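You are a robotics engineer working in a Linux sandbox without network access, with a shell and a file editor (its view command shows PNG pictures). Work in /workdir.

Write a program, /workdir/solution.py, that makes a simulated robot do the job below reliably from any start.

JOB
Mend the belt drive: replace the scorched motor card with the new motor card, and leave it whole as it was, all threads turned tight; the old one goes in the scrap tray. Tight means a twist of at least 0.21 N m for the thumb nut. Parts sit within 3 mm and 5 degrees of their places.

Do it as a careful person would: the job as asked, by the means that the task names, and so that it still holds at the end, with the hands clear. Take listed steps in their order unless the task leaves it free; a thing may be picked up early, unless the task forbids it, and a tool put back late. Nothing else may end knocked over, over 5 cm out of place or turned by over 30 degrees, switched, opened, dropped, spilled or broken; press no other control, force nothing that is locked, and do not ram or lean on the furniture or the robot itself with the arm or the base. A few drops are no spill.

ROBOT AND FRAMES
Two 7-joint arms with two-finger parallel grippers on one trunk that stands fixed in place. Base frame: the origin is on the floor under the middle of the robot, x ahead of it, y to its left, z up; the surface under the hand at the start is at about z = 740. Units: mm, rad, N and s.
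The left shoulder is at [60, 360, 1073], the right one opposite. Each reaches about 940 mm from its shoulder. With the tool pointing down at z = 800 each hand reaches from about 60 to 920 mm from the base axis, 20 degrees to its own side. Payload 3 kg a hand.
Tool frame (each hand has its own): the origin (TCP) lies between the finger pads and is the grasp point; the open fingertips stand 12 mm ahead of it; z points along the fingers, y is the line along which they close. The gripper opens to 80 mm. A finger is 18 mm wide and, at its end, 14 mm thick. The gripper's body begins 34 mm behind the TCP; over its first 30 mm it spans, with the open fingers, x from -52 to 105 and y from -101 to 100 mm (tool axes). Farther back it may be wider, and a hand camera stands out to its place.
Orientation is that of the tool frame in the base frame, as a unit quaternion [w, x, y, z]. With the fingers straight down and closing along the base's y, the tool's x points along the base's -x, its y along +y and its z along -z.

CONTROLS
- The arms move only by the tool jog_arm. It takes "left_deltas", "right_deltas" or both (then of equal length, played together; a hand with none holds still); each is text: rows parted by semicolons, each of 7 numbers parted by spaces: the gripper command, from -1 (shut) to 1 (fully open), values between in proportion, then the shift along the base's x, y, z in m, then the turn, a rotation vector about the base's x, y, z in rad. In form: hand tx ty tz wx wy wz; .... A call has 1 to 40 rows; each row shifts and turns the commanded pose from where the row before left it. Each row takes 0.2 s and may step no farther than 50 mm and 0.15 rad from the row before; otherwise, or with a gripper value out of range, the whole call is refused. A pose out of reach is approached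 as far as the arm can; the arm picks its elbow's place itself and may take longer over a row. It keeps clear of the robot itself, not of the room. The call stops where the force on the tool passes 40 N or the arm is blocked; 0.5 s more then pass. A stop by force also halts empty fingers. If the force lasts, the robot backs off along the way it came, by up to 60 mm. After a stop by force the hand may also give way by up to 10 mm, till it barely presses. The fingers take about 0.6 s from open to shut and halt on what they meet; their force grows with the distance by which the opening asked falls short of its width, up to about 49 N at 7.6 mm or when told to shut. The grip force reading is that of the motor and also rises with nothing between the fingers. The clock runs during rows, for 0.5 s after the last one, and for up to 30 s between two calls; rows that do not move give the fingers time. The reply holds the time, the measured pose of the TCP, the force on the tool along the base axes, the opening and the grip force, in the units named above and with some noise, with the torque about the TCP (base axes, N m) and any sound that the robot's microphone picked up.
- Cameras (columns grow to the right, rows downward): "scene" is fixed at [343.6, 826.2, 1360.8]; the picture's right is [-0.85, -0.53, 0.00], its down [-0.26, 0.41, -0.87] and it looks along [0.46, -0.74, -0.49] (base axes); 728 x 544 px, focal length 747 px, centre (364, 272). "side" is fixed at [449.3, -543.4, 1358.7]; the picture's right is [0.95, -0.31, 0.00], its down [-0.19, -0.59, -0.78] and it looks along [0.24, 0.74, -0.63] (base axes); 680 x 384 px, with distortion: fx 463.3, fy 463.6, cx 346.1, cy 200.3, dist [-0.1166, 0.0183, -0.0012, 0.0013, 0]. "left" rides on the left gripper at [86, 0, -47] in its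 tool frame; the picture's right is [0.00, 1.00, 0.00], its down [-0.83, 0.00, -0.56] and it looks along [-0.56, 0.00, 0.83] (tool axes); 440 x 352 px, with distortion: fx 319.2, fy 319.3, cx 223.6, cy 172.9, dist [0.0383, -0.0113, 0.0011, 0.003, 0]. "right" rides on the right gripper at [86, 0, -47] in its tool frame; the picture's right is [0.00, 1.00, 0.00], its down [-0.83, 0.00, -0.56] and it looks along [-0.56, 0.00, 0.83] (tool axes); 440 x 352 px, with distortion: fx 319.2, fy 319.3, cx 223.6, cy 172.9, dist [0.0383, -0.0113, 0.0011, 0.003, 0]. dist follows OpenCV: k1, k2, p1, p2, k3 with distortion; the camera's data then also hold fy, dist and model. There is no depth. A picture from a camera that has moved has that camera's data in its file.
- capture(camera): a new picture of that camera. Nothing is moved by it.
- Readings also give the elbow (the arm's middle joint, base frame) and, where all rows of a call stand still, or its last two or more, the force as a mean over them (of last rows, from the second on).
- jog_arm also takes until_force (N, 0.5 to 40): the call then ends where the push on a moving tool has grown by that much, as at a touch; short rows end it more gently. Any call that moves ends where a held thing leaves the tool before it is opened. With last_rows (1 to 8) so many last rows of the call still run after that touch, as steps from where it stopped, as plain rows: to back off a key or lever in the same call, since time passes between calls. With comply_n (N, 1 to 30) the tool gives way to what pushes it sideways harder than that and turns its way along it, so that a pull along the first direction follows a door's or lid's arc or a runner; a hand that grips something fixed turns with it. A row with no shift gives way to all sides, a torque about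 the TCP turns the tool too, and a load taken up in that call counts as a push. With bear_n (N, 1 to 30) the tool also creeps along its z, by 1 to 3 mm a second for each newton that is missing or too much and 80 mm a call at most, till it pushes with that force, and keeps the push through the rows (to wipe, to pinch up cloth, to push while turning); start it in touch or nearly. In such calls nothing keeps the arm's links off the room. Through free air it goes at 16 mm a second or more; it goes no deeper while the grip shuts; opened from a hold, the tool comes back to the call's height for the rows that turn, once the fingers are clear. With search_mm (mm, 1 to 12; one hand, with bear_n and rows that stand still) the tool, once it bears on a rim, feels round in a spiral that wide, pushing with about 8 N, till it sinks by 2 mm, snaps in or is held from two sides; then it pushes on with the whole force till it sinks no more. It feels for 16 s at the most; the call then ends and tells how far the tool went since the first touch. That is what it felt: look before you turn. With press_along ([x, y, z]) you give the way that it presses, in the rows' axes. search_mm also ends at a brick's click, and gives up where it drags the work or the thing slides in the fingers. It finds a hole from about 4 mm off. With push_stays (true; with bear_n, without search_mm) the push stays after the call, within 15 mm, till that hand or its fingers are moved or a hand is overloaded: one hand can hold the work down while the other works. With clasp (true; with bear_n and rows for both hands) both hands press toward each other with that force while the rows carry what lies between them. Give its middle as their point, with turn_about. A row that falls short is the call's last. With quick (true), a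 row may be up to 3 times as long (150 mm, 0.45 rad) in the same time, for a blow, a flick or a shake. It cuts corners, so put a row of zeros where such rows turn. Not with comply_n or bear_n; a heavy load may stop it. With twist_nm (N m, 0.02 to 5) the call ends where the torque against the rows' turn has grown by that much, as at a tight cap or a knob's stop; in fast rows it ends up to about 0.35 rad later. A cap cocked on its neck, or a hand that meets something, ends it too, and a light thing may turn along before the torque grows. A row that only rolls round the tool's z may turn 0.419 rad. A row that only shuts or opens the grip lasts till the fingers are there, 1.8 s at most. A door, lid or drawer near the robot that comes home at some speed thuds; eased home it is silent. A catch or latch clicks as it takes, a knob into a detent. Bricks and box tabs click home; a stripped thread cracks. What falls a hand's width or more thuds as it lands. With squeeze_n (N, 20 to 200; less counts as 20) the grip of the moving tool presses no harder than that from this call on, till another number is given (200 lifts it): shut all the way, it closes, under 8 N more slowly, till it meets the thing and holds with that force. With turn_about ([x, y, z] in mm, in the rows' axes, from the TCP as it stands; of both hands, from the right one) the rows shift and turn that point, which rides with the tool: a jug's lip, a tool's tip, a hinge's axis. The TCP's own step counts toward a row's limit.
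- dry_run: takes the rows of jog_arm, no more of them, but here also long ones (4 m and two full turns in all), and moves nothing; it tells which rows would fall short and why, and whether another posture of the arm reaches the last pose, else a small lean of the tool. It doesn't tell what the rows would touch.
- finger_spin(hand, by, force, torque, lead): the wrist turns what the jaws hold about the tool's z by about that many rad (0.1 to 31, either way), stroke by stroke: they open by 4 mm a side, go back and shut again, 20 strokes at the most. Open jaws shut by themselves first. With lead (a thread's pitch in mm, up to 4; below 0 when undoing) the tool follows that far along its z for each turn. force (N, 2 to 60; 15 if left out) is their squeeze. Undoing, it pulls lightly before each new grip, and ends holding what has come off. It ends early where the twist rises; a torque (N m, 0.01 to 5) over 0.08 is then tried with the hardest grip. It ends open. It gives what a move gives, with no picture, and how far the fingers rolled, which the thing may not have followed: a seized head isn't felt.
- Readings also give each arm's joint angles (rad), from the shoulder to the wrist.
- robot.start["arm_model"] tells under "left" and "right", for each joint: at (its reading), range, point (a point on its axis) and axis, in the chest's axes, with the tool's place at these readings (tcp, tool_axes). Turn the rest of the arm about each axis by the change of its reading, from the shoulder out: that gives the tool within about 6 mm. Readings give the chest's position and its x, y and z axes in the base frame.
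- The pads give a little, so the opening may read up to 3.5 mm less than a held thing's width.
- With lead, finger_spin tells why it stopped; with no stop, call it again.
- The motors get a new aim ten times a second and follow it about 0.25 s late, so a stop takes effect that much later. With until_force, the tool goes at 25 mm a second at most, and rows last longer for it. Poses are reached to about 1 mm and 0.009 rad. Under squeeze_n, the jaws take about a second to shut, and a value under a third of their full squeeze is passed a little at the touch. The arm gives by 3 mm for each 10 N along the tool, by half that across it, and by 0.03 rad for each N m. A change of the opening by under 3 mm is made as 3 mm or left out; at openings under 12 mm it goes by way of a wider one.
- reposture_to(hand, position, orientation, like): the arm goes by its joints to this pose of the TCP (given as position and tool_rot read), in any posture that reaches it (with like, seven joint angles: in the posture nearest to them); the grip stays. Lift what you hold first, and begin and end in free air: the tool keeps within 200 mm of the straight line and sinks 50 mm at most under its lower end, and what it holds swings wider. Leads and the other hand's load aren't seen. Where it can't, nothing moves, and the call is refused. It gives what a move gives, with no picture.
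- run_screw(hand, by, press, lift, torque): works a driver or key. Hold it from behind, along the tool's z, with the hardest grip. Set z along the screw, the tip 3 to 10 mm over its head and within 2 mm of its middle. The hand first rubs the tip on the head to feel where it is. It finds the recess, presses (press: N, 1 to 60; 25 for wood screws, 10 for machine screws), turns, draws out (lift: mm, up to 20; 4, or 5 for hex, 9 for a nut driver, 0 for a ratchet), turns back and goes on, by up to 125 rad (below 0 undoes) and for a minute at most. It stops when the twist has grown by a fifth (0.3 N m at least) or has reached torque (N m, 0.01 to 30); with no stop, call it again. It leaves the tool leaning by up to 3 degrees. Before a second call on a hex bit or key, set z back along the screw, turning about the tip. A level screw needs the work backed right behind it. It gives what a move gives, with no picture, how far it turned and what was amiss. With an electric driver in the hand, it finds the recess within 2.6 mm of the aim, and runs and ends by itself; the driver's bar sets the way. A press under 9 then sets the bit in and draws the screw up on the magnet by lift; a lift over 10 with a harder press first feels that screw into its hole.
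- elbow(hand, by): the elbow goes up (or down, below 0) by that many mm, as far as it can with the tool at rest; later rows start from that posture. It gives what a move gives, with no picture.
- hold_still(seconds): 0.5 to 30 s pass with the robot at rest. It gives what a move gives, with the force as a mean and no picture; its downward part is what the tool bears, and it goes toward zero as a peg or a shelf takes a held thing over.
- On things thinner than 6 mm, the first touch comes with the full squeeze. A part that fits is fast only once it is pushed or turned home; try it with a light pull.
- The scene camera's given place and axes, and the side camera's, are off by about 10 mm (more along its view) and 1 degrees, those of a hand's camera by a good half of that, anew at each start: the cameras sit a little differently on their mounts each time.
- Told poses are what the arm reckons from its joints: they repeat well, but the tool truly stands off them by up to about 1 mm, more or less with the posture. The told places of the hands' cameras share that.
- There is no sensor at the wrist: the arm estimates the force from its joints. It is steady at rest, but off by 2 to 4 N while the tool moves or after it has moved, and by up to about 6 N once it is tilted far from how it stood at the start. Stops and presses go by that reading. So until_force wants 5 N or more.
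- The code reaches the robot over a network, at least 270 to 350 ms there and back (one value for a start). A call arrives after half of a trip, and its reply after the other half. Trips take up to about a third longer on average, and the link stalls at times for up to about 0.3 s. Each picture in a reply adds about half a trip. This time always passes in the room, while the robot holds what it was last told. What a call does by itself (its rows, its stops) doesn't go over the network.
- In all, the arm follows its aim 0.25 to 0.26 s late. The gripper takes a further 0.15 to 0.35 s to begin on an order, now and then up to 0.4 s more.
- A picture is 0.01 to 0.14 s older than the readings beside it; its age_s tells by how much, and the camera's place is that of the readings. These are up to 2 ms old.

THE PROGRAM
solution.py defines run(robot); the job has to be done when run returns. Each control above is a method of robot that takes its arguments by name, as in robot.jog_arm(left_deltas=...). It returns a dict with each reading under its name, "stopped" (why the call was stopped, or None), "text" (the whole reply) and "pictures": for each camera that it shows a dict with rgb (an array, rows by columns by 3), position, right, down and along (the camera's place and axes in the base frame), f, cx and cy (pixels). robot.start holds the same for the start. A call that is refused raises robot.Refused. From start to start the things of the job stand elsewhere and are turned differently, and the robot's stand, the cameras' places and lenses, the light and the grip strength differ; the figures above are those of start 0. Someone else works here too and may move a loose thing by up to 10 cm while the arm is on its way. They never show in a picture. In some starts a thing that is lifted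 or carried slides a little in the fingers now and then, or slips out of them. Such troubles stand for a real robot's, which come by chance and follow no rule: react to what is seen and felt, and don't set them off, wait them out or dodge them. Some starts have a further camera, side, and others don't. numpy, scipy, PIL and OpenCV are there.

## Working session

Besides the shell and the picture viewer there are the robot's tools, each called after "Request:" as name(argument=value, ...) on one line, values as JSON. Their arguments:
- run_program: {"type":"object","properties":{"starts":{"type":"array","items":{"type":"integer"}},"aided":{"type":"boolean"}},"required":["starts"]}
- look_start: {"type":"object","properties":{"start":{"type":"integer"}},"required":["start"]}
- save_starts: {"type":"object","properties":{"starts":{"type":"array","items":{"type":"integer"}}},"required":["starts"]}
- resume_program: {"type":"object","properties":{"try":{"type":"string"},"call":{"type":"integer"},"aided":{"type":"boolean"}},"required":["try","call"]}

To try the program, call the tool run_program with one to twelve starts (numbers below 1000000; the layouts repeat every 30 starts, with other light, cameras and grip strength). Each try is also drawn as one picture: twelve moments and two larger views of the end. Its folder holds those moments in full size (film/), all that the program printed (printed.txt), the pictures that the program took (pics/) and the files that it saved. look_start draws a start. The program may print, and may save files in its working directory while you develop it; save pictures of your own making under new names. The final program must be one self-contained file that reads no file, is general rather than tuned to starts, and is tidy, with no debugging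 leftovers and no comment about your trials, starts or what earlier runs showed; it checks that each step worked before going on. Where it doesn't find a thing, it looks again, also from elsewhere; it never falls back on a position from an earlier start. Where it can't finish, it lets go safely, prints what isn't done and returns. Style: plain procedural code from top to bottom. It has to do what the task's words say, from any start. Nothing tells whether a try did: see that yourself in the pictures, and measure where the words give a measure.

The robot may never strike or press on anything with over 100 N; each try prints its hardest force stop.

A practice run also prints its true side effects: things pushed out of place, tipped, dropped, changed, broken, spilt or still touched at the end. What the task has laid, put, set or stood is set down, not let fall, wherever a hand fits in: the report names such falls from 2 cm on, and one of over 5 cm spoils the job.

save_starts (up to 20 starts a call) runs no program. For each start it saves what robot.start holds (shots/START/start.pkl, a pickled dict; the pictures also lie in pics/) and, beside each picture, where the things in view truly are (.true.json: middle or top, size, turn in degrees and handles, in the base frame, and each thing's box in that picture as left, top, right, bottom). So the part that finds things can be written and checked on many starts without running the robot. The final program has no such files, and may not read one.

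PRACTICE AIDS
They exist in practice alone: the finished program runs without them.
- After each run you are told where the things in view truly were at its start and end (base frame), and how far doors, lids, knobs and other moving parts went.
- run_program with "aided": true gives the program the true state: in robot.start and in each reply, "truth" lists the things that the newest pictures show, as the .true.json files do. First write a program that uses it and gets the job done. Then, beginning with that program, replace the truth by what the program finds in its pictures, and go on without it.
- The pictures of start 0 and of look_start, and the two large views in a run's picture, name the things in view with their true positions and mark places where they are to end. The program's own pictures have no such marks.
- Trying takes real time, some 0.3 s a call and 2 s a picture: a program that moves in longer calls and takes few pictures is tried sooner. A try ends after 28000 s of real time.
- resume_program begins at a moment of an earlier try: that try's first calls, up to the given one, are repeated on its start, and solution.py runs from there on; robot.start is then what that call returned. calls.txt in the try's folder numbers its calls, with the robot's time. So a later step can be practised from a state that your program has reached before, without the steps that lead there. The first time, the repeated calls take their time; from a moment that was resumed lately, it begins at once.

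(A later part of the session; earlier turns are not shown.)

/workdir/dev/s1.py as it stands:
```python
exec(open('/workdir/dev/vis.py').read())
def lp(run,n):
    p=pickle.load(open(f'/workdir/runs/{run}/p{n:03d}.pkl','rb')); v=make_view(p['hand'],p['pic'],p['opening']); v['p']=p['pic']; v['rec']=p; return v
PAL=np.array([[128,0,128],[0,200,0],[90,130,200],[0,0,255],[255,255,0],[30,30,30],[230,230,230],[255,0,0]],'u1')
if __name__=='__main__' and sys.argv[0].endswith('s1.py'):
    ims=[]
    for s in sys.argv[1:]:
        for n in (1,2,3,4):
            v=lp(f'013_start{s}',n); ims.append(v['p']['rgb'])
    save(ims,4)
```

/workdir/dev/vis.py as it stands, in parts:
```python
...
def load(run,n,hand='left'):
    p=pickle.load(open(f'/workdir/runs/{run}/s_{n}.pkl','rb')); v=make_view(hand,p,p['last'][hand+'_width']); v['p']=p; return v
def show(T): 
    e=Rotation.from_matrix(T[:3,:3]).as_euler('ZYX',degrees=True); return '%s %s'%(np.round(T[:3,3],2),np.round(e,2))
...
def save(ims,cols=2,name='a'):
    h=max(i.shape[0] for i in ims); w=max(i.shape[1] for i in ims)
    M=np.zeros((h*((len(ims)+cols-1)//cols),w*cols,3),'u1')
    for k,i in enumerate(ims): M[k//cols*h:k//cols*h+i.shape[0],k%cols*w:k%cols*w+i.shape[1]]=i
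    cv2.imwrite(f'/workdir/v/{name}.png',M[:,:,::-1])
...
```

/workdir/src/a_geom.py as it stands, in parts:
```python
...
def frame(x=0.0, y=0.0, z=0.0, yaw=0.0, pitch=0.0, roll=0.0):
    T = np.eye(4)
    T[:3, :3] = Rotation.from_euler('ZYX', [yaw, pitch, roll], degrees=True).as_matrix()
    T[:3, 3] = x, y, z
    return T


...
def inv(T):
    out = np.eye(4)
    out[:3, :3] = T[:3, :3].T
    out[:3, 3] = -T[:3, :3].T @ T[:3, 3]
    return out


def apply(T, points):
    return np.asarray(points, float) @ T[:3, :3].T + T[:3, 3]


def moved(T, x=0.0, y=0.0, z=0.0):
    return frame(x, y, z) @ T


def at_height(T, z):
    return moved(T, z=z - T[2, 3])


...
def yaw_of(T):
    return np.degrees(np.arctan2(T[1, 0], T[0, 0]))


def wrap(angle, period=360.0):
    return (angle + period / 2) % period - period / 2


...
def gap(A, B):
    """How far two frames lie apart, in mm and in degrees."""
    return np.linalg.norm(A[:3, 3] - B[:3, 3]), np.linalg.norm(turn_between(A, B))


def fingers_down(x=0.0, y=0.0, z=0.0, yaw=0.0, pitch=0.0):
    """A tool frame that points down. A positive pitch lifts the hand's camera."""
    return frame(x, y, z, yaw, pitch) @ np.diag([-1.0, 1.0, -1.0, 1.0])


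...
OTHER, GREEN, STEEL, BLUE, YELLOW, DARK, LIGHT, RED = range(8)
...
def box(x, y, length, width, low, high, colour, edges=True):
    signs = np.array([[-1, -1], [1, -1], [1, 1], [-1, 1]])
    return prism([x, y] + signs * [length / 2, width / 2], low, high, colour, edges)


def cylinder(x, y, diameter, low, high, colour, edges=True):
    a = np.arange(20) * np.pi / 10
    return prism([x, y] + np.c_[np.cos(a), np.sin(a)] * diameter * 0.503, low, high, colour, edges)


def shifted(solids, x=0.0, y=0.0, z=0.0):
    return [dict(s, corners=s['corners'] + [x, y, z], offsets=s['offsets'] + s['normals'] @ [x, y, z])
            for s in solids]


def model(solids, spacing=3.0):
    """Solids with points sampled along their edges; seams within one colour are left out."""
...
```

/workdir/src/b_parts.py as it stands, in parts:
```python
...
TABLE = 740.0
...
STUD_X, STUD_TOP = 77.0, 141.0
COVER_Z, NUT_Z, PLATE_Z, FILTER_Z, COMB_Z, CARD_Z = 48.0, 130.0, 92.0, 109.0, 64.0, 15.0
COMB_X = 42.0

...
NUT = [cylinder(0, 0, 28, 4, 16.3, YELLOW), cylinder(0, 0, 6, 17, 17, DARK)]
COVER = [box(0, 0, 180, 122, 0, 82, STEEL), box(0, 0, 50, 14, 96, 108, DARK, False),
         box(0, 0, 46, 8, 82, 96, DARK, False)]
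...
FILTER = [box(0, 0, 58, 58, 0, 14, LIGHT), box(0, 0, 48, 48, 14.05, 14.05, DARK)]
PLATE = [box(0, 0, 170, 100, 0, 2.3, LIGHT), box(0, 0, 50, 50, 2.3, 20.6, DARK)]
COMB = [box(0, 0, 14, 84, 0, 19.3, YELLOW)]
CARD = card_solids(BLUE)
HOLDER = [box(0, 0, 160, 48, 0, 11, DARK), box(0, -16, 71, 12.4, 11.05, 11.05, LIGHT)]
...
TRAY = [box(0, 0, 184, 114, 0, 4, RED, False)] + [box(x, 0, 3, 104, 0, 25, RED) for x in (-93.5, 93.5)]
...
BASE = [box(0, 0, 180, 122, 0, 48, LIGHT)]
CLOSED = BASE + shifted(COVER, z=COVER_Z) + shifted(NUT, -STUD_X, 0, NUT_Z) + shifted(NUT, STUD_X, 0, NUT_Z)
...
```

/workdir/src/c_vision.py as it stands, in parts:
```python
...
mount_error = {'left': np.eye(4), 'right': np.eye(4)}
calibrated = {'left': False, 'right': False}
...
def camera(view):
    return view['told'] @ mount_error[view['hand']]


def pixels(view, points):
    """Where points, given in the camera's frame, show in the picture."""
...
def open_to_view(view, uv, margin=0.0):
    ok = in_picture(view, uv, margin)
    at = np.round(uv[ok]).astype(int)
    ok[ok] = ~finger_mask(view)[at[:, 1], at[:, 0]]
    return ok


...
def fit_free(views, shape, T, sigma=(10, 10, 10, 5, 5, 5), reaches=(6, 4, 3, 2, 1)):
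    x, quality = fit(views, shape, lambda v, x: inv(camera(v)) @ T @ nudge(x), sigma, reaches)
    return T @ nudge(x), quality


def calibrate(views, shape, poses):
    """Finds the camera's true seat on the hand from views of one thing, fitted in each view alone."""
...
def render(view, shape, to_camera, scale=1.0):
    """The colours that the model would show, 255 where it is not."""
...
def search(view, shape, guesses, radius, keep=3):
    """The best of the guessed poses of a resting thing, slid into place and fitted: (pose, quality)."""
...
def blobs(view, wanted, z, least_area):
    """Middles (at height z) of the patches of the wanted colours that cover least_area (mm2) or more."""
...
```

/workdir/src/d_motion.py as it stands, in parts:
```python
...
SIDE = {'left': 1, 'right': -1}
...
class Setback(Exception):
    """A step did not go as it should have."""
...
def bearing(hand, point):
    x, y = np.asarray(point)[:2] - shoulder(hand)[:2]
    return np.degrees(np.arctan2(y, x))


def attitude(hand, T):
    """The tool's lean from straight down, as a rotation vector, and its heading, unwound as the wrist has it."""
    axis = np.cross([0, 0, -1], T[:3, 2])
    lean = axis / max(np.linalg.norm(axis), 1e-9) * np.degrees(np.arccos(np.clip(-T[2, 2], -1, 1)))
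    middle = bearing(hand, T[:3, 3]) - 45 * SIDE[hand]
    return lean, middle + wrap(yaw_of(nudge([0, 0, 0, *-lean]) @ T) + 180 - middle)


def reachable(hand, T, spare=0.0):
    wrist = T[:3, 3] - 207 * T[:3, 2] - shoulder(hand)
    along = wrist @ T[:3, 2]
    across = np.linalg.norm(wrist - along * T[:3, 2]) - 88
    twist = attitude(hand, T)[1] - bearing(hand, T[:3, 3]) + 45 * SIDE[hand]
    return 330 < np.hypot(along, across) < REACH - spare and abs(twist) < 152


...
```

View /workdir/v/a.png

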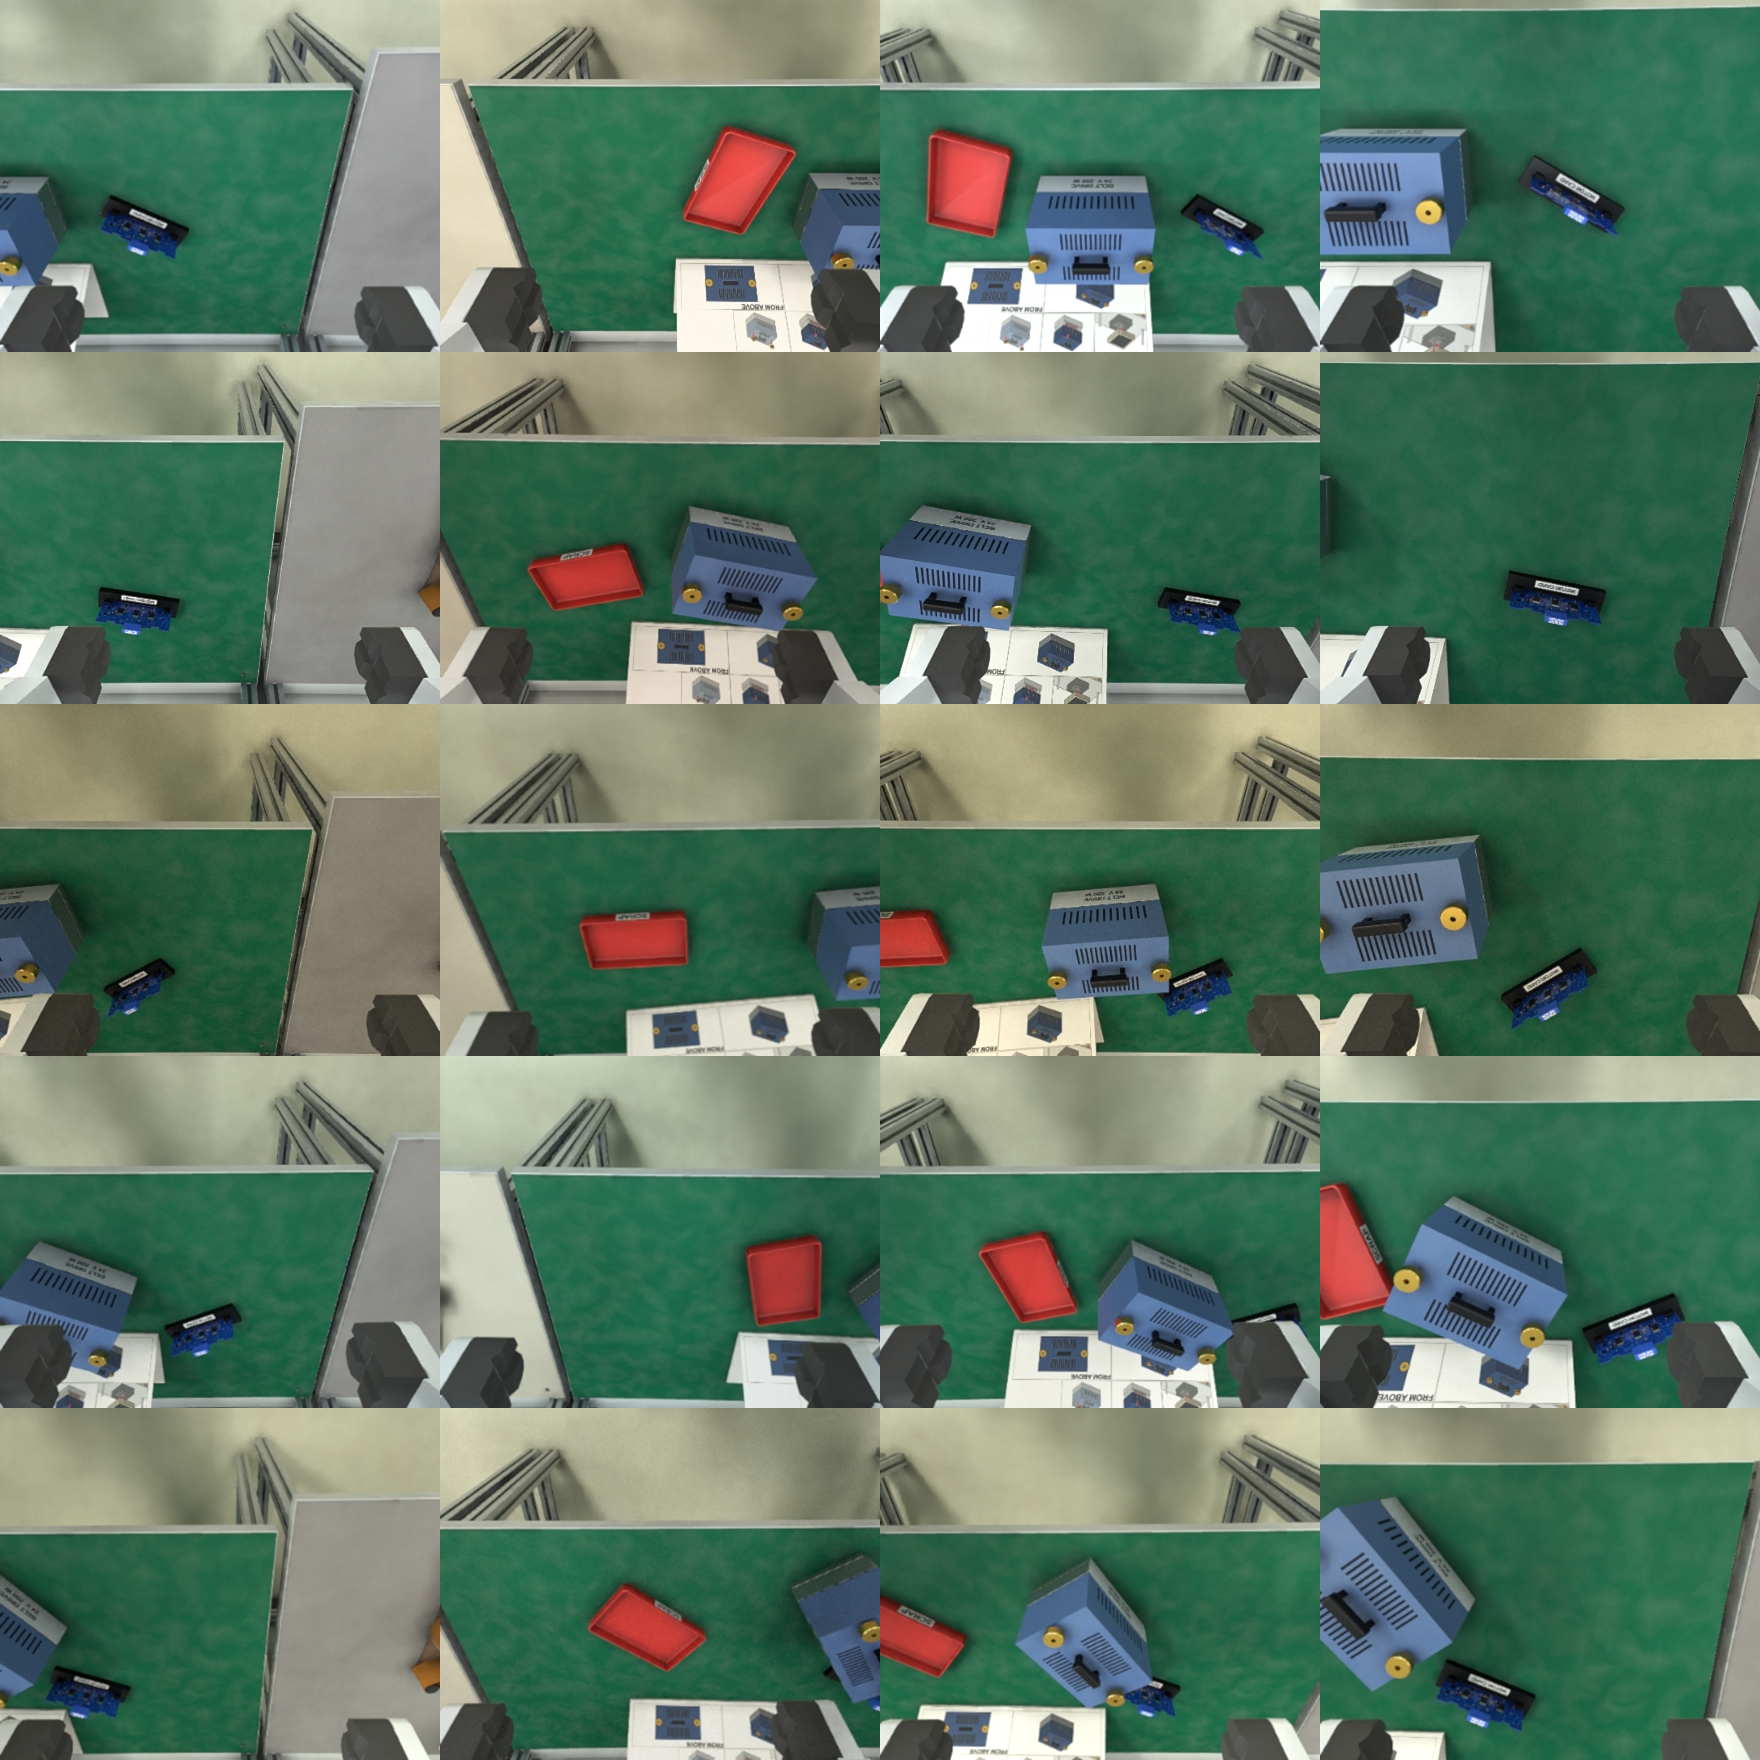

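```bash
cd /workdir; cat > dev/s2.py <<'E'
exec(open('/workdir/dev/s1.py').read())
ims=[]
for s in (31,32,33,34,35,37,38,41,42,51,52,59):
    for n in (3,8):
        v=lp(f'013_start{s}',n); ims+= [cv2.resize(v['p']['rgb'],None,fx=.66,fy=.66,interpolation=cv2.INTER_AREA),cv2.resize(PAL[v['colours']],None,fx=.66,fy=.66,interpolation=cv2.INTER_NEAREST)]
save(ims,8)
E
python dev/s2.py; python - <<'E'
import pickle
p=pickle.load(open('/workdir/runs/013_start31/p003.pkl','rb'))
for t in p['truth']: print(t)
E
```

```text
{'name': 'drive chassis', 'centre': [762.0, 132.0, 810.0], 'size': [180.0, 122.0, 141.0], 'yaw': -90.0, 'tilt': 0, 'foot_top_z': [740.0, 881.0]}
{'name': 'drive cover', 'centre': [762.0, 132.0, 842.0], 'size': [180.0, 122.0, 108.0], 'yaw': -90.0, 'tilt': 0, 'foot_top_z': [788.0, 896.0]}
{'name': 'motor card', 'centre': [803.0, 373.0, 781.0], 'size': [138.0, 10.0, 72.0], 'yaw': -122.0, 'tilt': 0, 'foot_top_z': [745.0, 817.0]}
{'name': 'thumb nut', 'centre': [762.0, 209.0, 878.0], 'size': [28.0, 28.0, 17.0], 'yaw': -90.0, 'tilt': 0, 'foot_top_z': [870.0, 887.0]}
{'name': 'thumb nut', 'centre': [762.0, 55.0, 878.0], 'size': [28.0, 28.0, 17.0], 'yaw': -90.0, 'tilt': 0, 'foot_top_z': [870.0, 887.0]}
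{'name': 'scrap', 'top': [718.0, -82.0, 744.0], 'size': [184.0, 114.0], 'yaw': -18.0}
```

View /workdir/v/a.png

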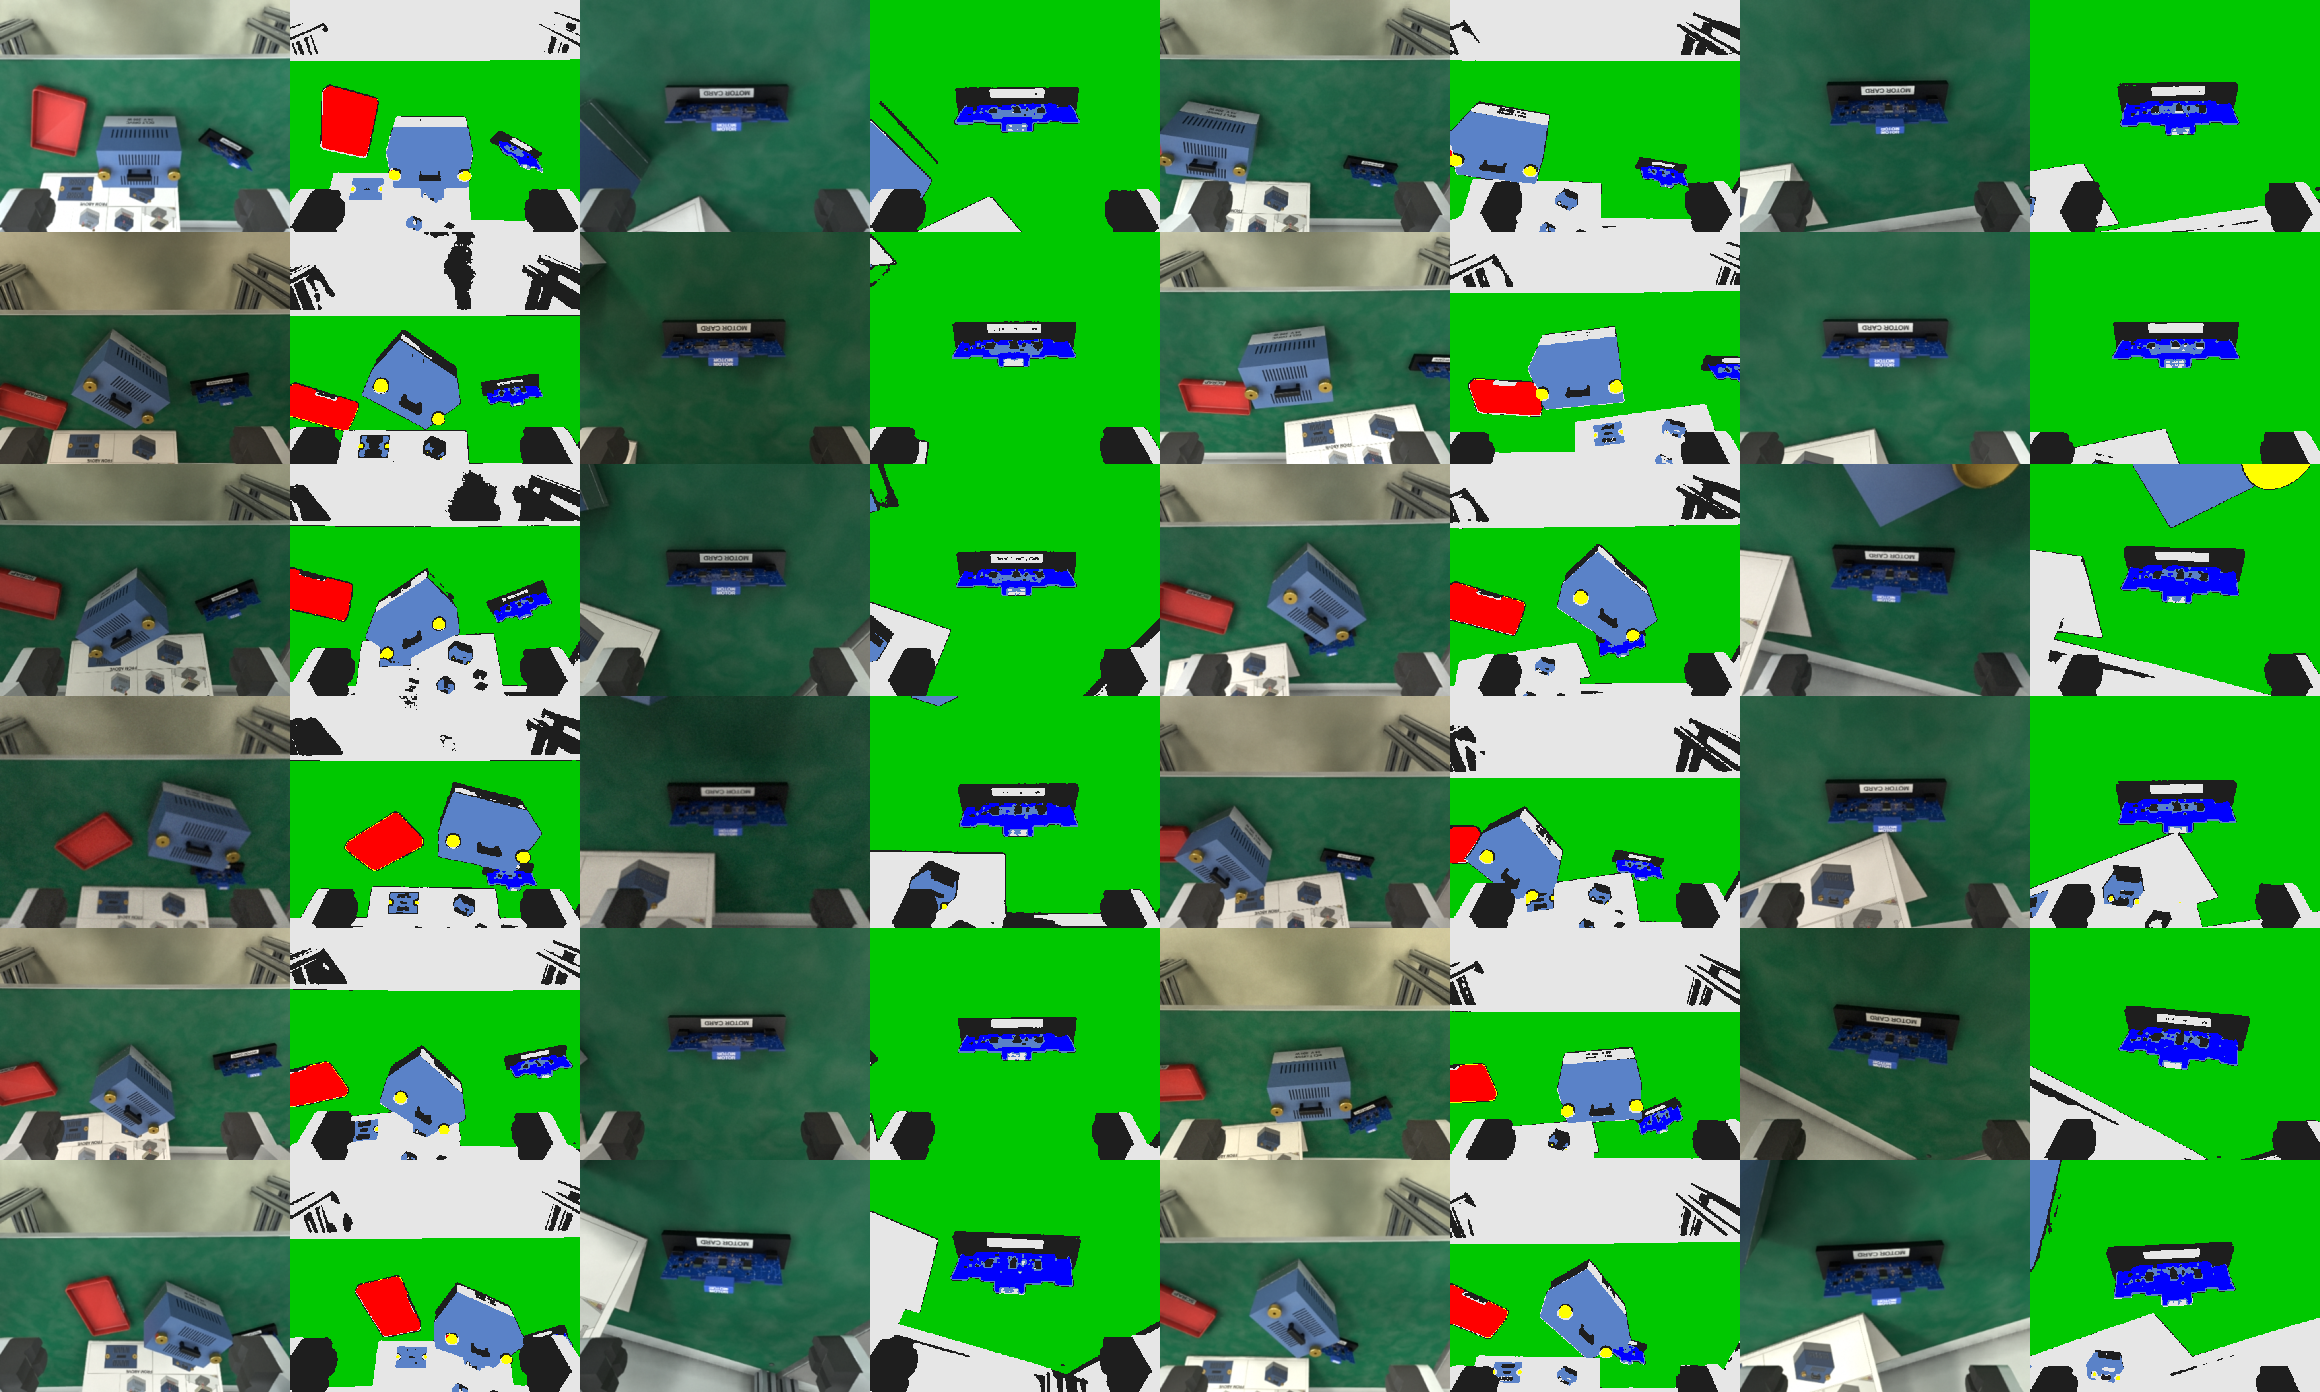

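```bash
cd /workdir; cat > dev/s3.py <<'E'
exec(open('/workdir/dev/s1.py').read())
Mc=model(CLOSED); Mh=model(HOLDER+shifted(CARD,z=5)); Mt=model(TRAY)
def tr(s):
    T={}
    for f in glob.glob(f'/workdir/shots/{s%30}/pics/*.true.json'):
        for t in json.load(open(f))['things']: T[t['name']]=t
    return T
def err(T,t,per=180):
    c=t.get('centre',t.get('top')); return '%5.1f %5.1f %5.1f'%(T[0,3]-c[0],T[1,3]-c[1],wrap(yaw_of(T)-t['yaw'],per)) if T is not None else 'None'
def seek(views,M,cols,z,area,per=180):
    best=None,-1
    for v in views:
        for p in blobs(v,cols,z,area)[:2]:
            T,q=search(v,M,[frame(p[0],p[1],TABLE,a) for a in range(-180,-180+per,15)],40)
            if q>best[1]: best=T,q
    return best
if sys.argv[0].endswith('s3.py'):
  for s in (31,32,33,34,35,37,38,41,42,51,52,59):
    run=f'013_start{s}'; t=tr(s)
    for h in SIDE: mount_error[h]=np.eye(4); calibrated[h]=False
    V=[lp(run,n) for n in (1,2,3,4)]
    t0=time.time()
    D,q=seek(V,Mc,[STEEL],840,9000); t1=time.time()
    H,qh=seek(V,Mh,[BLUE],780,1500)
    Y,qt=seek(V,Mt,[RED],752,6000)
    print(s,'drive',err(D,t['drive chassis']),'%.2f'%q,'| holder',err(H,t['motor card']),'%.2f'%qh,'| tray',err(Y,t['scrap']),'%.2f'%qt,'%.1fs'%(t1-t0))
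    C=[lp(run,n) for n in (5,6,7)]
    Ps=[]
    for v in C:
        P,q=search(v,Mc,[D],30); P,q2=fit_free([v],Mc,P); Ps.append(P); print('   %.2f %.2f'%(q,q2),end='')
    D2,q=calibrate(C,Mc,Ps); h=C[0]['hand']; calibrated[h]=True
    print('  cal',h,show(mount_error[h]),'%.2f'%q,err(D2,t['drive chassis']),'z%.2f'%D2[2,3])
    if h=='left':
        for n in (8,9):
            try: v=lp(run,n)
            except: continue
            if v['hand']=='left':
                H2,q=search(v,Mh,[H],30); print('      holder',err(H2,t['motor card']),'%.2f'%q,end='')
        print()
E
python dev/s3.py
```

```text
31 drive  -2.1  -2.8  -0.3 0.81 | holder  -2.1  -2.6   0.5 0.72 | tray  -8.4   3.0  -0.2 0.61 0.7s
   0.76 0.98   0.72 0.96   0.68 0.87  cal left [1.59 2.11 4.49] [ 0.   -0.01  0.09] 0.93  -0.4  -0.9  -0.3 z740.01
      holder  -0.6  -0.5   0.5 0.73      holder  -0.8  -0.6   0.5 0.83
32 drive  -3.0  -9.4  -0.9 0.73 | holder  -3.5  -0.6   0.1 0.69 | tray  -8.9  -5.6   0.1 0.47 0.5s
   0.46 0.98   0.31 0.91   0.47 0.97  cal right [ 4.36 -0.01 -7.46] [ 0.28  0.01 -0.33] 0.95  -0.3   0.6  -0.8 z739.99
33 drive   5.6  -5.5  -0.1 0.74 | holder   8.7  -8.2   0.6 0.65 | tray -24.7   1.6  -0.1 0.57 0.8s
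   0.59 0.98   0.50 0.96   0.51 0.96  cal left [3.35 1.02 3.97] [-0.01  0.31  0.78] 0.97  -0.6   0.1  -0.1 z740.01
      holder  -1.5  -0.7   0.6 0.70      holder  -1.4  -0.7   0.6 0.78
34 drive   1.0  -2.8   0.3 0.76 | holder   0.9  -1.6   0.1 0.75 | tray -14.0  -1.2   1.9 0.63 0.9s
   0.42 0.98   0.41 0.97   0.27 0.89  cal left [ 4.34 -1.46  9.01] [-0.32 -0.07 -0.17] 0.95   0.4  -0.1   0.6 z740.01
      holder   0.9  -0.1   0.6 0.72      holder   0.8  -0.5   0.6 0.87
35 drive   2.5  -4.3  -0.0 0.70 | holder   3.1  -5.4   0.4 0.68 | tray   0.6   0.5   2.4 0.46 0.6s
   0.75 0.95   0.72 0.98   0.73 0.98  cal left [-0.29  2.27 -3.03] [0.08 0.47 0.53] 0.97   0.6  -1.1  -0.0 z739.99
      holder   0.2  -0.6   0.1 0.72      holder   0.4  -0.2   0.1 0.78
37 drive   5.2   2.8   1.0 0.75 | holder   1.3   4.3   1.0 0.68 | tray   4.0  -1.2  -1.0 0.55 0.8s
   0.67 0.97   0.55 0.91   0.71 0.96  cal left [-2.54 -1.51 -5.22] [0.14 0.17 0.02] 0.95   0.4   0.2   0.8 z740.00
      holder  -0.7  -0.3   0.9 0.78      holder  -0.4  -0.5   0.9 0.71
38 drive   5.1   0.0  -0.3 0.72 | holder   4.5   0.0   0.4 0.68 | tray   5.1   3.6  -0.1 0.73 0.8s
   0.68 0.97   0.65 0.89   0.64 0.94  cal left [ 0.34 -2.04 -5.5 ] [ 0.56 -0.13  0.41] 0.92  -0.7  -0.6  -0.9 z740.01
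      holder  -0.6  -0.0  -0.3 0.75      holder  -0.8   1.0  -0.3 0.70
41 drive  -6.5  -3.3   0.3 0.63 | holder  -3.1  -2.8   0.4 0.67 | tray  -5.2   0.5   1.3 0.55 0.5s
   0.46 0.91   0.58 0.94   0.60 0.98  cal right [ 0.64 -1.26 -5.22] [-0.31  0.26 -0.4 ] 0.94   0.3   1.0   0.2 z740.12
42 drive  -6.1  -4.0  -0.3 0.66 | holder  -2.0  -7.0  -0.0 0.67 | tray  -3.5   2.8   0.6 0.54 0.5s
   0.44 0.97   0.26 0.94   0.31 0.98  cal left [ 3.94 -0.49 -8.95] [ 0.46 -0.25 -0.12] 0.96  -1.1  -0.3  -0.5 z739.98
      holder  -0.7   0.7  -0.3 0.71      holder  -0.5   0.4  -0.3 0.82
51 drive   5.2  -1.1  -0.1 0.82 | holder   6.2   0.1  -0.4 0.70 | tray  15.5  -6.2   1.0 0.42 0.5s
   0.75 0.98   0.70 0.97   0.60 0.92  cal left [-3.92  1.27  2.8 ] [-0.63  0.58  0.66] 0.96  -0.3  -0.4   0.8 z739.99
      holder  -0.3   0.1   0.4 0.77      holder   0.2  -0.1   0.4 0.68
52 drive  -6.8  -6.2   0.2 0.79 | holder  -8.7  -7.6   0.5 0.73 | tray  -5.9  -8.8   0.7 0.66 0.6s
   0.79 0.98   0.69 0.94   0.76 0.97  cal left [3.35 7.85 5.8 ] [-0.05  0.67  0.08] 0.95   0.1   1.0   0.3 z740.00
      holder  -0.0   0.7   0.5 0.80      holder  -0.0   0.7   0.4 0.73
59 drive   5.1  -7.1   0.2 0.81 | holder   6.6  -4.6   0.3 0.74 | tray  -5.6 -13.1  -0.4 0.52 0.8s
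   0.61 0.97   0.43 0.91   0.60 0.97  cal left [ 5.12 -5.21  3.83] [-0.14  0.08 -0.16] 0.95  -0.2  -0.1   0.3 z740.01
      holder   0.6   0.0   0.3 0.78      holder   0.4   0.1   0.2 0.71
```

```bash
cd /workdir; cat >> src/b_parts.py <<'E'
HAND = [box(-8.5, 0, 87, 202, -130, -34, LIGHT), box(70, 0, 70, 50, -80, -34, DARK),
        box(0, 0, 120, 120, -270, -130, LIGHT)]


def part(name, solids, colours, **traits):
    """Grip is the tool's frame in the part's, seat the part's in the drive's, entry the height where it is guided in."""
    return dict(dict(name=name, shape=model(solids), colours=colours, period=180, squeeze=200, pose=None,
                     fitted='seat' in traits), **traits)


drive = part('drive', CLOSED, [STEEL], grip=fingers_down(z=148), opening=40, width=13.8)
holder = part('card holder', HOLDER + shifted(CARD, z=HOLDER_Z), [BLUE])
tray = part('scrap tray', TRAY, [RED])
nuts = [part('thumb nut', NUT, [YELLOW], period=15, grip=fingers_down(z=14), opening=42, width=26.7,
             seat=frame(x, 0, NUT_Z), entry=16) for x in (-STUD_X, STUD_X)]
cover = part('cover', COVER, [STEEL], grip=fingers_down(z=100), opening=40, width=13.8, seat=frame(z=COVER_Z), entry=53)
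air_filter = part('air filter', FILTER, [LIGHT, DARK], period=90, grip=fingers_down(z=13), opening=76, width=57.5,
                  squeeze=25, seat=frame(z=FILTER_Z), entry=10)
plate = part('fan plate', PLATE, [LIGHT, DARK], grip=fingers_down(z=17), opening=70, width=49.7, seat=frame(z=PLATE_Z),
             entry=54)
combs = [part('card comb', COMB, [YELLOW], grip=fingers_down(0, -19, 18, -90, 22), opening=22, width=13.2,
              seat=frame(x, 0, COMB_Z), entry=15) for x in (-COMB_X, COMB_X)]
old_card, new_card = (part(name, CARD, [BLUE], grip=fingers_down(z=67, pitch=10), opening=18, width=9.5,
                           seat=frame(z=CARD_Z), entry=82, fitted=fitted)
                      for name, fitted in (('scorched card', True), ('new card', False)))
casing = nuts + [cover, air_filter, plate] + combs
E
sed -i 's/^COMB_X = 42.0/COMB_X, HOLDER_Z = 42.0, 5.0/' src/b_parts.py
cat > src/e_plan.py <<'E'
# ---------------------------------------------------------------- a map of the bench, and plans made on it

CELL = 4.0
GRID = np.stack(np.meshgrid(np.arange(380, 1200, CELL), np.arange(-660, 900, CELL), TABLE, indexing='ij'), -1)[:, :, 0]
bare, strange = np.zeros((2, *GRID.shape[:2]), bool)


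def cells(points):
    at = np.round((points[..., :2] - GRID[0, 0, :2]) / CELL).astype(int)
    return np.clip(at[..., 0], 0, bare.shape[0] - 1), np.clip(at[..., 1], 0, bare.shape[1] - 1)


def grown(image, margin):
    size = 2 * int(round(margin / CELL)) + 1
    return cv2.dilate(image.astype(np.float32), cv2.getStructuringElement(cv2.MORPH_ELLIPSE, (size, size)))


def chart(view, things):
    """Notes where the picture shows the bare bench, and where it shows something other than these things."""
    seen = apply(inv(camera(view)), GRID)
    uv = pixels(view, seen)
    ok = open_to_view(view, uv, 3) & (seen[..., 2] > 50)
    known = np.any([render(view, t['shape'], inv(camera(view)) @ t['pose']) < 255 for t in things], 0)
    known = cv2.dilate(known.astype(np.uint8), np.ones((21, 21), np.uint8)) > 0
    column, row = np.round(uv[ok]).astype(int).T
    green = view['colours'][row, column] == GREEN
    bare[ok] |= green
    strange[ok] |= ~green & ~known[row, column]


def footprint(solids, T):
    mask = np.zeros(bare.shape, np.uint8)
    rows, columns = cells(apply(T, np.concatenate([s['corners'] for s in solids])))
    return cv2.fillConvexPoly(mask, cv2.convexHull(np.c_[columns, rows].astype(np.int32)), 1) > 0


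def relief(placed):
    """Heights over the bench with these (solids, pose) on it. What is not known is taken to rise steeply."""
    behind_edge = GRID[..., 0] > GRID[bare][:, 0].min() + 40
    heights = np.minimum(np.cumsum(strange & ~bare & behind_edge, 0) * 3 * CELL, 270) * (strange & ~bare)
    for solids, T in placed:
        for s in solids:
            heights = np.maximum(heights, footprint([s], T) * (apply(T, s['corners'])[:, 2].max() - TABLE))
    return heights


def lattice(solids, spacing=14.0):
    """Points that fill the solids' boxes."""
    boxes = [(s['corners'].min(0), s['corners'].max(0)) for s in solids]
    axes = [[np.linspace(a, b, int((b - a) / spacing) + 2) for a, b in zip(*ends)] for ends in boxes]
    return np.concatenate([np.stack(np.meshgrid(*a), -1).reshape(-1, 3) for a in axes])


def fingers(opening):
    return [box(0, side * (opening / 2 + 7), 18, 14, -34, 12, DARK) for side in (-1, 1)]


HAND_POINTS = lattice(HAND)


def hand_fits(hand, T, heights):
    """Whether the arm reaches T with the body of the hand clear of the heights."""
    if not reachable(hand, T, 4):
        return False
    points = apply(T, HAND_POINTS)
    return (points[:, 2] - TABLE > heights[cells(points)] + 5).all()


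def standing(*things):
    return [(t['shape']['solids'], t['pose']) for t in things]


def grips(thing):
    return [thing['grip'], frame(yaw=180) @ thing['grip']]


def between(A, B, t):
    return frame(*(1 - t) * A[:3, 3] + t * B[:3, 3], yaw_of(A) + t * wrap(yaw_of(B) - yaw_of(A)))


def plan_carry(start, end, others):
    """Stations along which the drive passes, just above the bench, without meeting anything."""
    blocked = (grown(relief(others), 8) > 0) & ~(grown(footprint(BASE, start) | footprint(BASE, end), 4) > 0)
    outline = lattice([box(0, 0, 180, 122, 0, 0, LIGHT)], 8)
    (x0, y0), (x1, y1) = start[:2, 3], end[:2, 3]
    ways = [[]] + [[frame(x + back, y, TABLE, yaw_of(T))] for back in (0, -40)
                   for x, y in ((x1, y0), (x0, y1), ((x0 + x1) / 2, (y0 + y1) / 2)) for T in (start, end)]
    for way in ways:
        stations = [start] + way + [end]
        poses = [between(A, B, t) for A, B in zip(stations, stations[1:]) for t in np.linspace(0, 1, 15)]
        if not any(blocked[cells(apply(T, outline))].any() for T in poses):
            return stations[1:]
    return None


def plan_laying(grasp, heights):
    """The tool frame at which the card in the right hand leans with its foot on the tray's floor."""
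    choices = product((0, 8, 16, 24), (25, 32, 18), (0, 12, -12), (0, 15, -15), (0, 180), (0, 180), (1, -1))
    for slant, lean, skew, along, side, flip, sign in choices:
        if (skew and along) or (sign < 0 and not slant):
            continue
        lift = 4 + 68.5 * np.sin(np.radians(slant))
        foot = tray['pose'] @ frame(yaw=side + skew) @ frame(along, 33, lift, roll=lean)
        T = foot @ frame(yaw=flip, pitch=sign * slant) @ inv(grasp)
        if all(hand_fits('right', S, heights) for S in (T, T @ frame(z=-30))) and reachable('right', at_height(T, 950)):
            return T, slant
    return None, None


def pinch_on_tab(T, heights):
    """A grip on the ends of the tab of the card in the holder at T, leaning only as far as the reach asks."""
    for skew, lean in product((0, 8, -8), range(20, 56, 5)):
        corner = 12 * np.cos(np.radians(lean)) + 9 * np.sin(np.radians(lean))
        pinch = fingers_down(0, -2, HOLDER_Z + 60.5 + corner, 90 + skew, -lean)
        if all(hand_fits('left', moved(T @ pinch, z=z), heights) for z in (0, 40)):
            return pinch
    return None


def plan_fetch(heights):
    """Where the holder has to stand for the card to be taken from above, and the grip that draws it there."""
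    H = holder['pose']
    blocked = grown(heights, 4) > 0
    outline = lattice(HOLDER[:1], 8)
    toward = wrap(bearing('left', H[:3, 3]) - yaw_of(H) - 90)
    headings = sorted((-15, -8, 0, 8, 15), key=lambda a: abs(a - toward))
    for distance, heading in product([0] + list(range(30, 200, 10)), headings):
        T = H @ frame(yaw=heading) @ frame(y=-distance) @ frame(yaw=-heading)
        tool = [T @ frame(z=HOLDER_Z) @ grip for grip in grips(new_card)]
        if not any(hand_fits('left', S, heights) and reachable('left', S, 8 + 6 * (distance > 0)) for S in tool):
            continue
        if distance == 0:
            return T, None
        pinch = pinch_on_tab(H, heights)
        if pinch is not None and not blocked[cells(apply(T, outline))].any() and hand_fits('left', T @ pinch, heights):
            return T, pinch
    return None, None


def plan_parking(things, placed):
    """A place on the bare bench for each of the things, with room for the hand; None if there is none."""
    placed, spots = list(placed), []
    ground = ~(grown(~bare, 12) > 0)
    places = GRID[::3, ::3][ground[::3, ::3]]
    places = places[np.argsort(np.linalg.norm(places[:, :2] - [560, 330], axis=1))]
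    for thing in things:
        heights = relief(placed)
        free, heights = ground & (grown(heights, 20) == 0), grown(heights, 14)
        solids = thing['shape']['solids']
        jaw_solids = [dict(s, corners=apply(thing['grip'], s['corners'])) for s in fingers(thing['opening'])]
        outline = np.r_[lattice(solids[:1], 8), lattice(jaw_solids, 8)]
        options = (frame(*p, yaw) for p in places[free[cells(places)]] for yaw in (-90, 0, -45, -135, 180, 45))
        fitting = (T for T in options if free[cells(apply(T, outline))].all()
                   and reachable('left', T @ thing['grip'], 25) and hand_fits('left', T @ thing['grip'], heights))
        spots.append(next(fitting, None))
        if spots[-1] is None:
            return None
        reach = [dict(corners=np.concatenate([s['corners'] for s in jaw_solids]) * [1, 1, 0] + [0, 0, 1])]
        placed.append((solids + reach, spots[-1]))
    return spots


def card_keepout(T):
    """The room that the hand needs over the holder, as a low obstacle that keeps parked things away."""
    return [cylinder(0, 0, 130, 0, 1, DARK)], T


def plan_work_spot():
    """A place for the drive within easy reach of both arms, that leaves room for all the rest of the job."""
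    ground = ~(grown(~(bare | (grown(footprint(BASE, drive['pose']), 16) > 0)), 12) > 0)
    ground &= grown(relief(standing(holder, tray)), 20) == 0
    outline = lattice(BASE, 8)
    spots = [frame(x, y, TABLE, yaw) for x in range(540, 760, 10) for y in range(-80, 240, 20) for yaw in (-90, -70, -110)]
    spots = [W for W in spots if ground[cells(apply(W, outline))].all()
             and all(reachable(hand, W @ frame(z=CARD_Z) @ grip, 15) for hand, grip in zip(SIDE, grips(old_card)))]
    spots.sort(key=lambda W: W[0, 3] + 0.3 * abs(W[1, 3] - 60) + 2 * abs(yaw_of(W) + 90))
    for most_slant, W in product((0, 24), spots):
        heights = grown(relief([(CLOSED, W)] + standing(tray)), 12)
        fetched = plan_fetch(heights)[0]
        if fetched is None or plan_carry(drive['pose'], W, standing(holder, tray)) is None:
            continue
        slant = plan_laying(inv(grips(old_card)[1]), grown(relief([(CLOSED, W)] + standing(holder)), 12))[1]
        placed = [(CLOSED, W), (holder['shape']['solids'], fetched), card_keepout(fetched)] + standing(tray)
        if slant is not None and slant <= most_slant and plan_parking(BY_SIZE, placed):
            return W
    raise Setback('there is no room on the bench to work on the drive')


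E
cat >> src/b_parts.py <<'E'
BY_SIZE = [cover, plate, air_filter] + combs + nuts


E
sed -i '1i from itertools import product\n' src/a_geom.py
sed -i 's/\[a-d\]_/[a-g]_/' dev/vis.py
cat > dev/s4.py <<'E'
exec(open('/workdir/dev/s3.py').read())
def poly(im,solids,T,col):
    for s in solids:
        p=apply(T,s['corners']); q=(p[:,:2]-GRID[0,0,:2])/CELL*2
        cv2.polylines(im,[cv2.convexHull(np.round(q[:,::-1]).astype('i4'))],True,col,1)
def plan_all(s):
    t0=time.time()
    try: W=plan_work_spot()
    except Setback as e: print(s,e); W=None
    h=relief(standing(holder,tray)); im=np.stack([h*.9,bare*90+h*0,h*.9],-1).astype('u1'); im=cv2.resize(im,None,fx=2,fy=2,interpolation=cv2.INTER_NEAREST)
    poly(im,BASE,drive['pose'],(100,100,255))
    if W is not None:
        t1=time.time()-t0
        F,pinch=plan_fetch(grown(relief([(CLOSED,W)]+standing(tray)),12))
        L,slant=plan_laying(inv(grips(old_card)[1]),grown(relief([(CLOSED,W)]+standing(holder)),12))
        sp=plan_parking(BY_SIZE,[(CLOSED,W),(holder['shape']['solids'],F),card_keepout(F)]+standing(tray))
        print(s,'W',W[:2,3],round(yaw_of(W)),'via',len(plan_carry(drive['pose'],W,standing(holder,tray)))-1,'drag %.0f'%gap(F,holder['pose'])[0],None if pinch is None else '%.0f'%np.linalg.norm(attitude('left',pinch)[0]),'slant',slant,'%.1fs'%t1)
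        poly(im,BASE,W,(255,255,255)); poly(im,HOLDER[:1],F,(0,255,255)); poly(im,HAND[:2],L,(255,128,0))
        if pinch is not None: poly(im,HAND[:2],F@pinch,(0,128,255))
        for t,T in zip(BY_SIZE,sp): poly(im,t['shape']['solids'][:1],T,(255,255,0))
    im=np.ascontiguousarray(im[::-1,::-1]); cv2.putText(im,str(s),(5,20),0,.7,(255,255,255),2)
    return im
if sys.argv[0].endswith('s4.py'):
  ims=[]
  for s in (31,32,33,34,35,37,38,41,42,51,52,59):
    run=f'013_start{s}'; bare[:]=0; strange[:]=0
    V=[lp(run,n) for n in (1,2,3,4)]
    drive['pose']=seek(V,Mc,[STEEL],840,9000)[0]; holder['pose']=seek(V,Mh,[BLUE],780,1500)[0]; tray['pose']=seek(V,Mt,[RED],752,6000)[0]
    for v in V: chart(v,[drive,holder,tray])
    ims.append(plan_all(s))
  save(ims,3)
E
python dev/s4.py
```

```text
Still running in the background as job /tmp/bash_jobs.1000/c48827c5449e (pid 2715).
```

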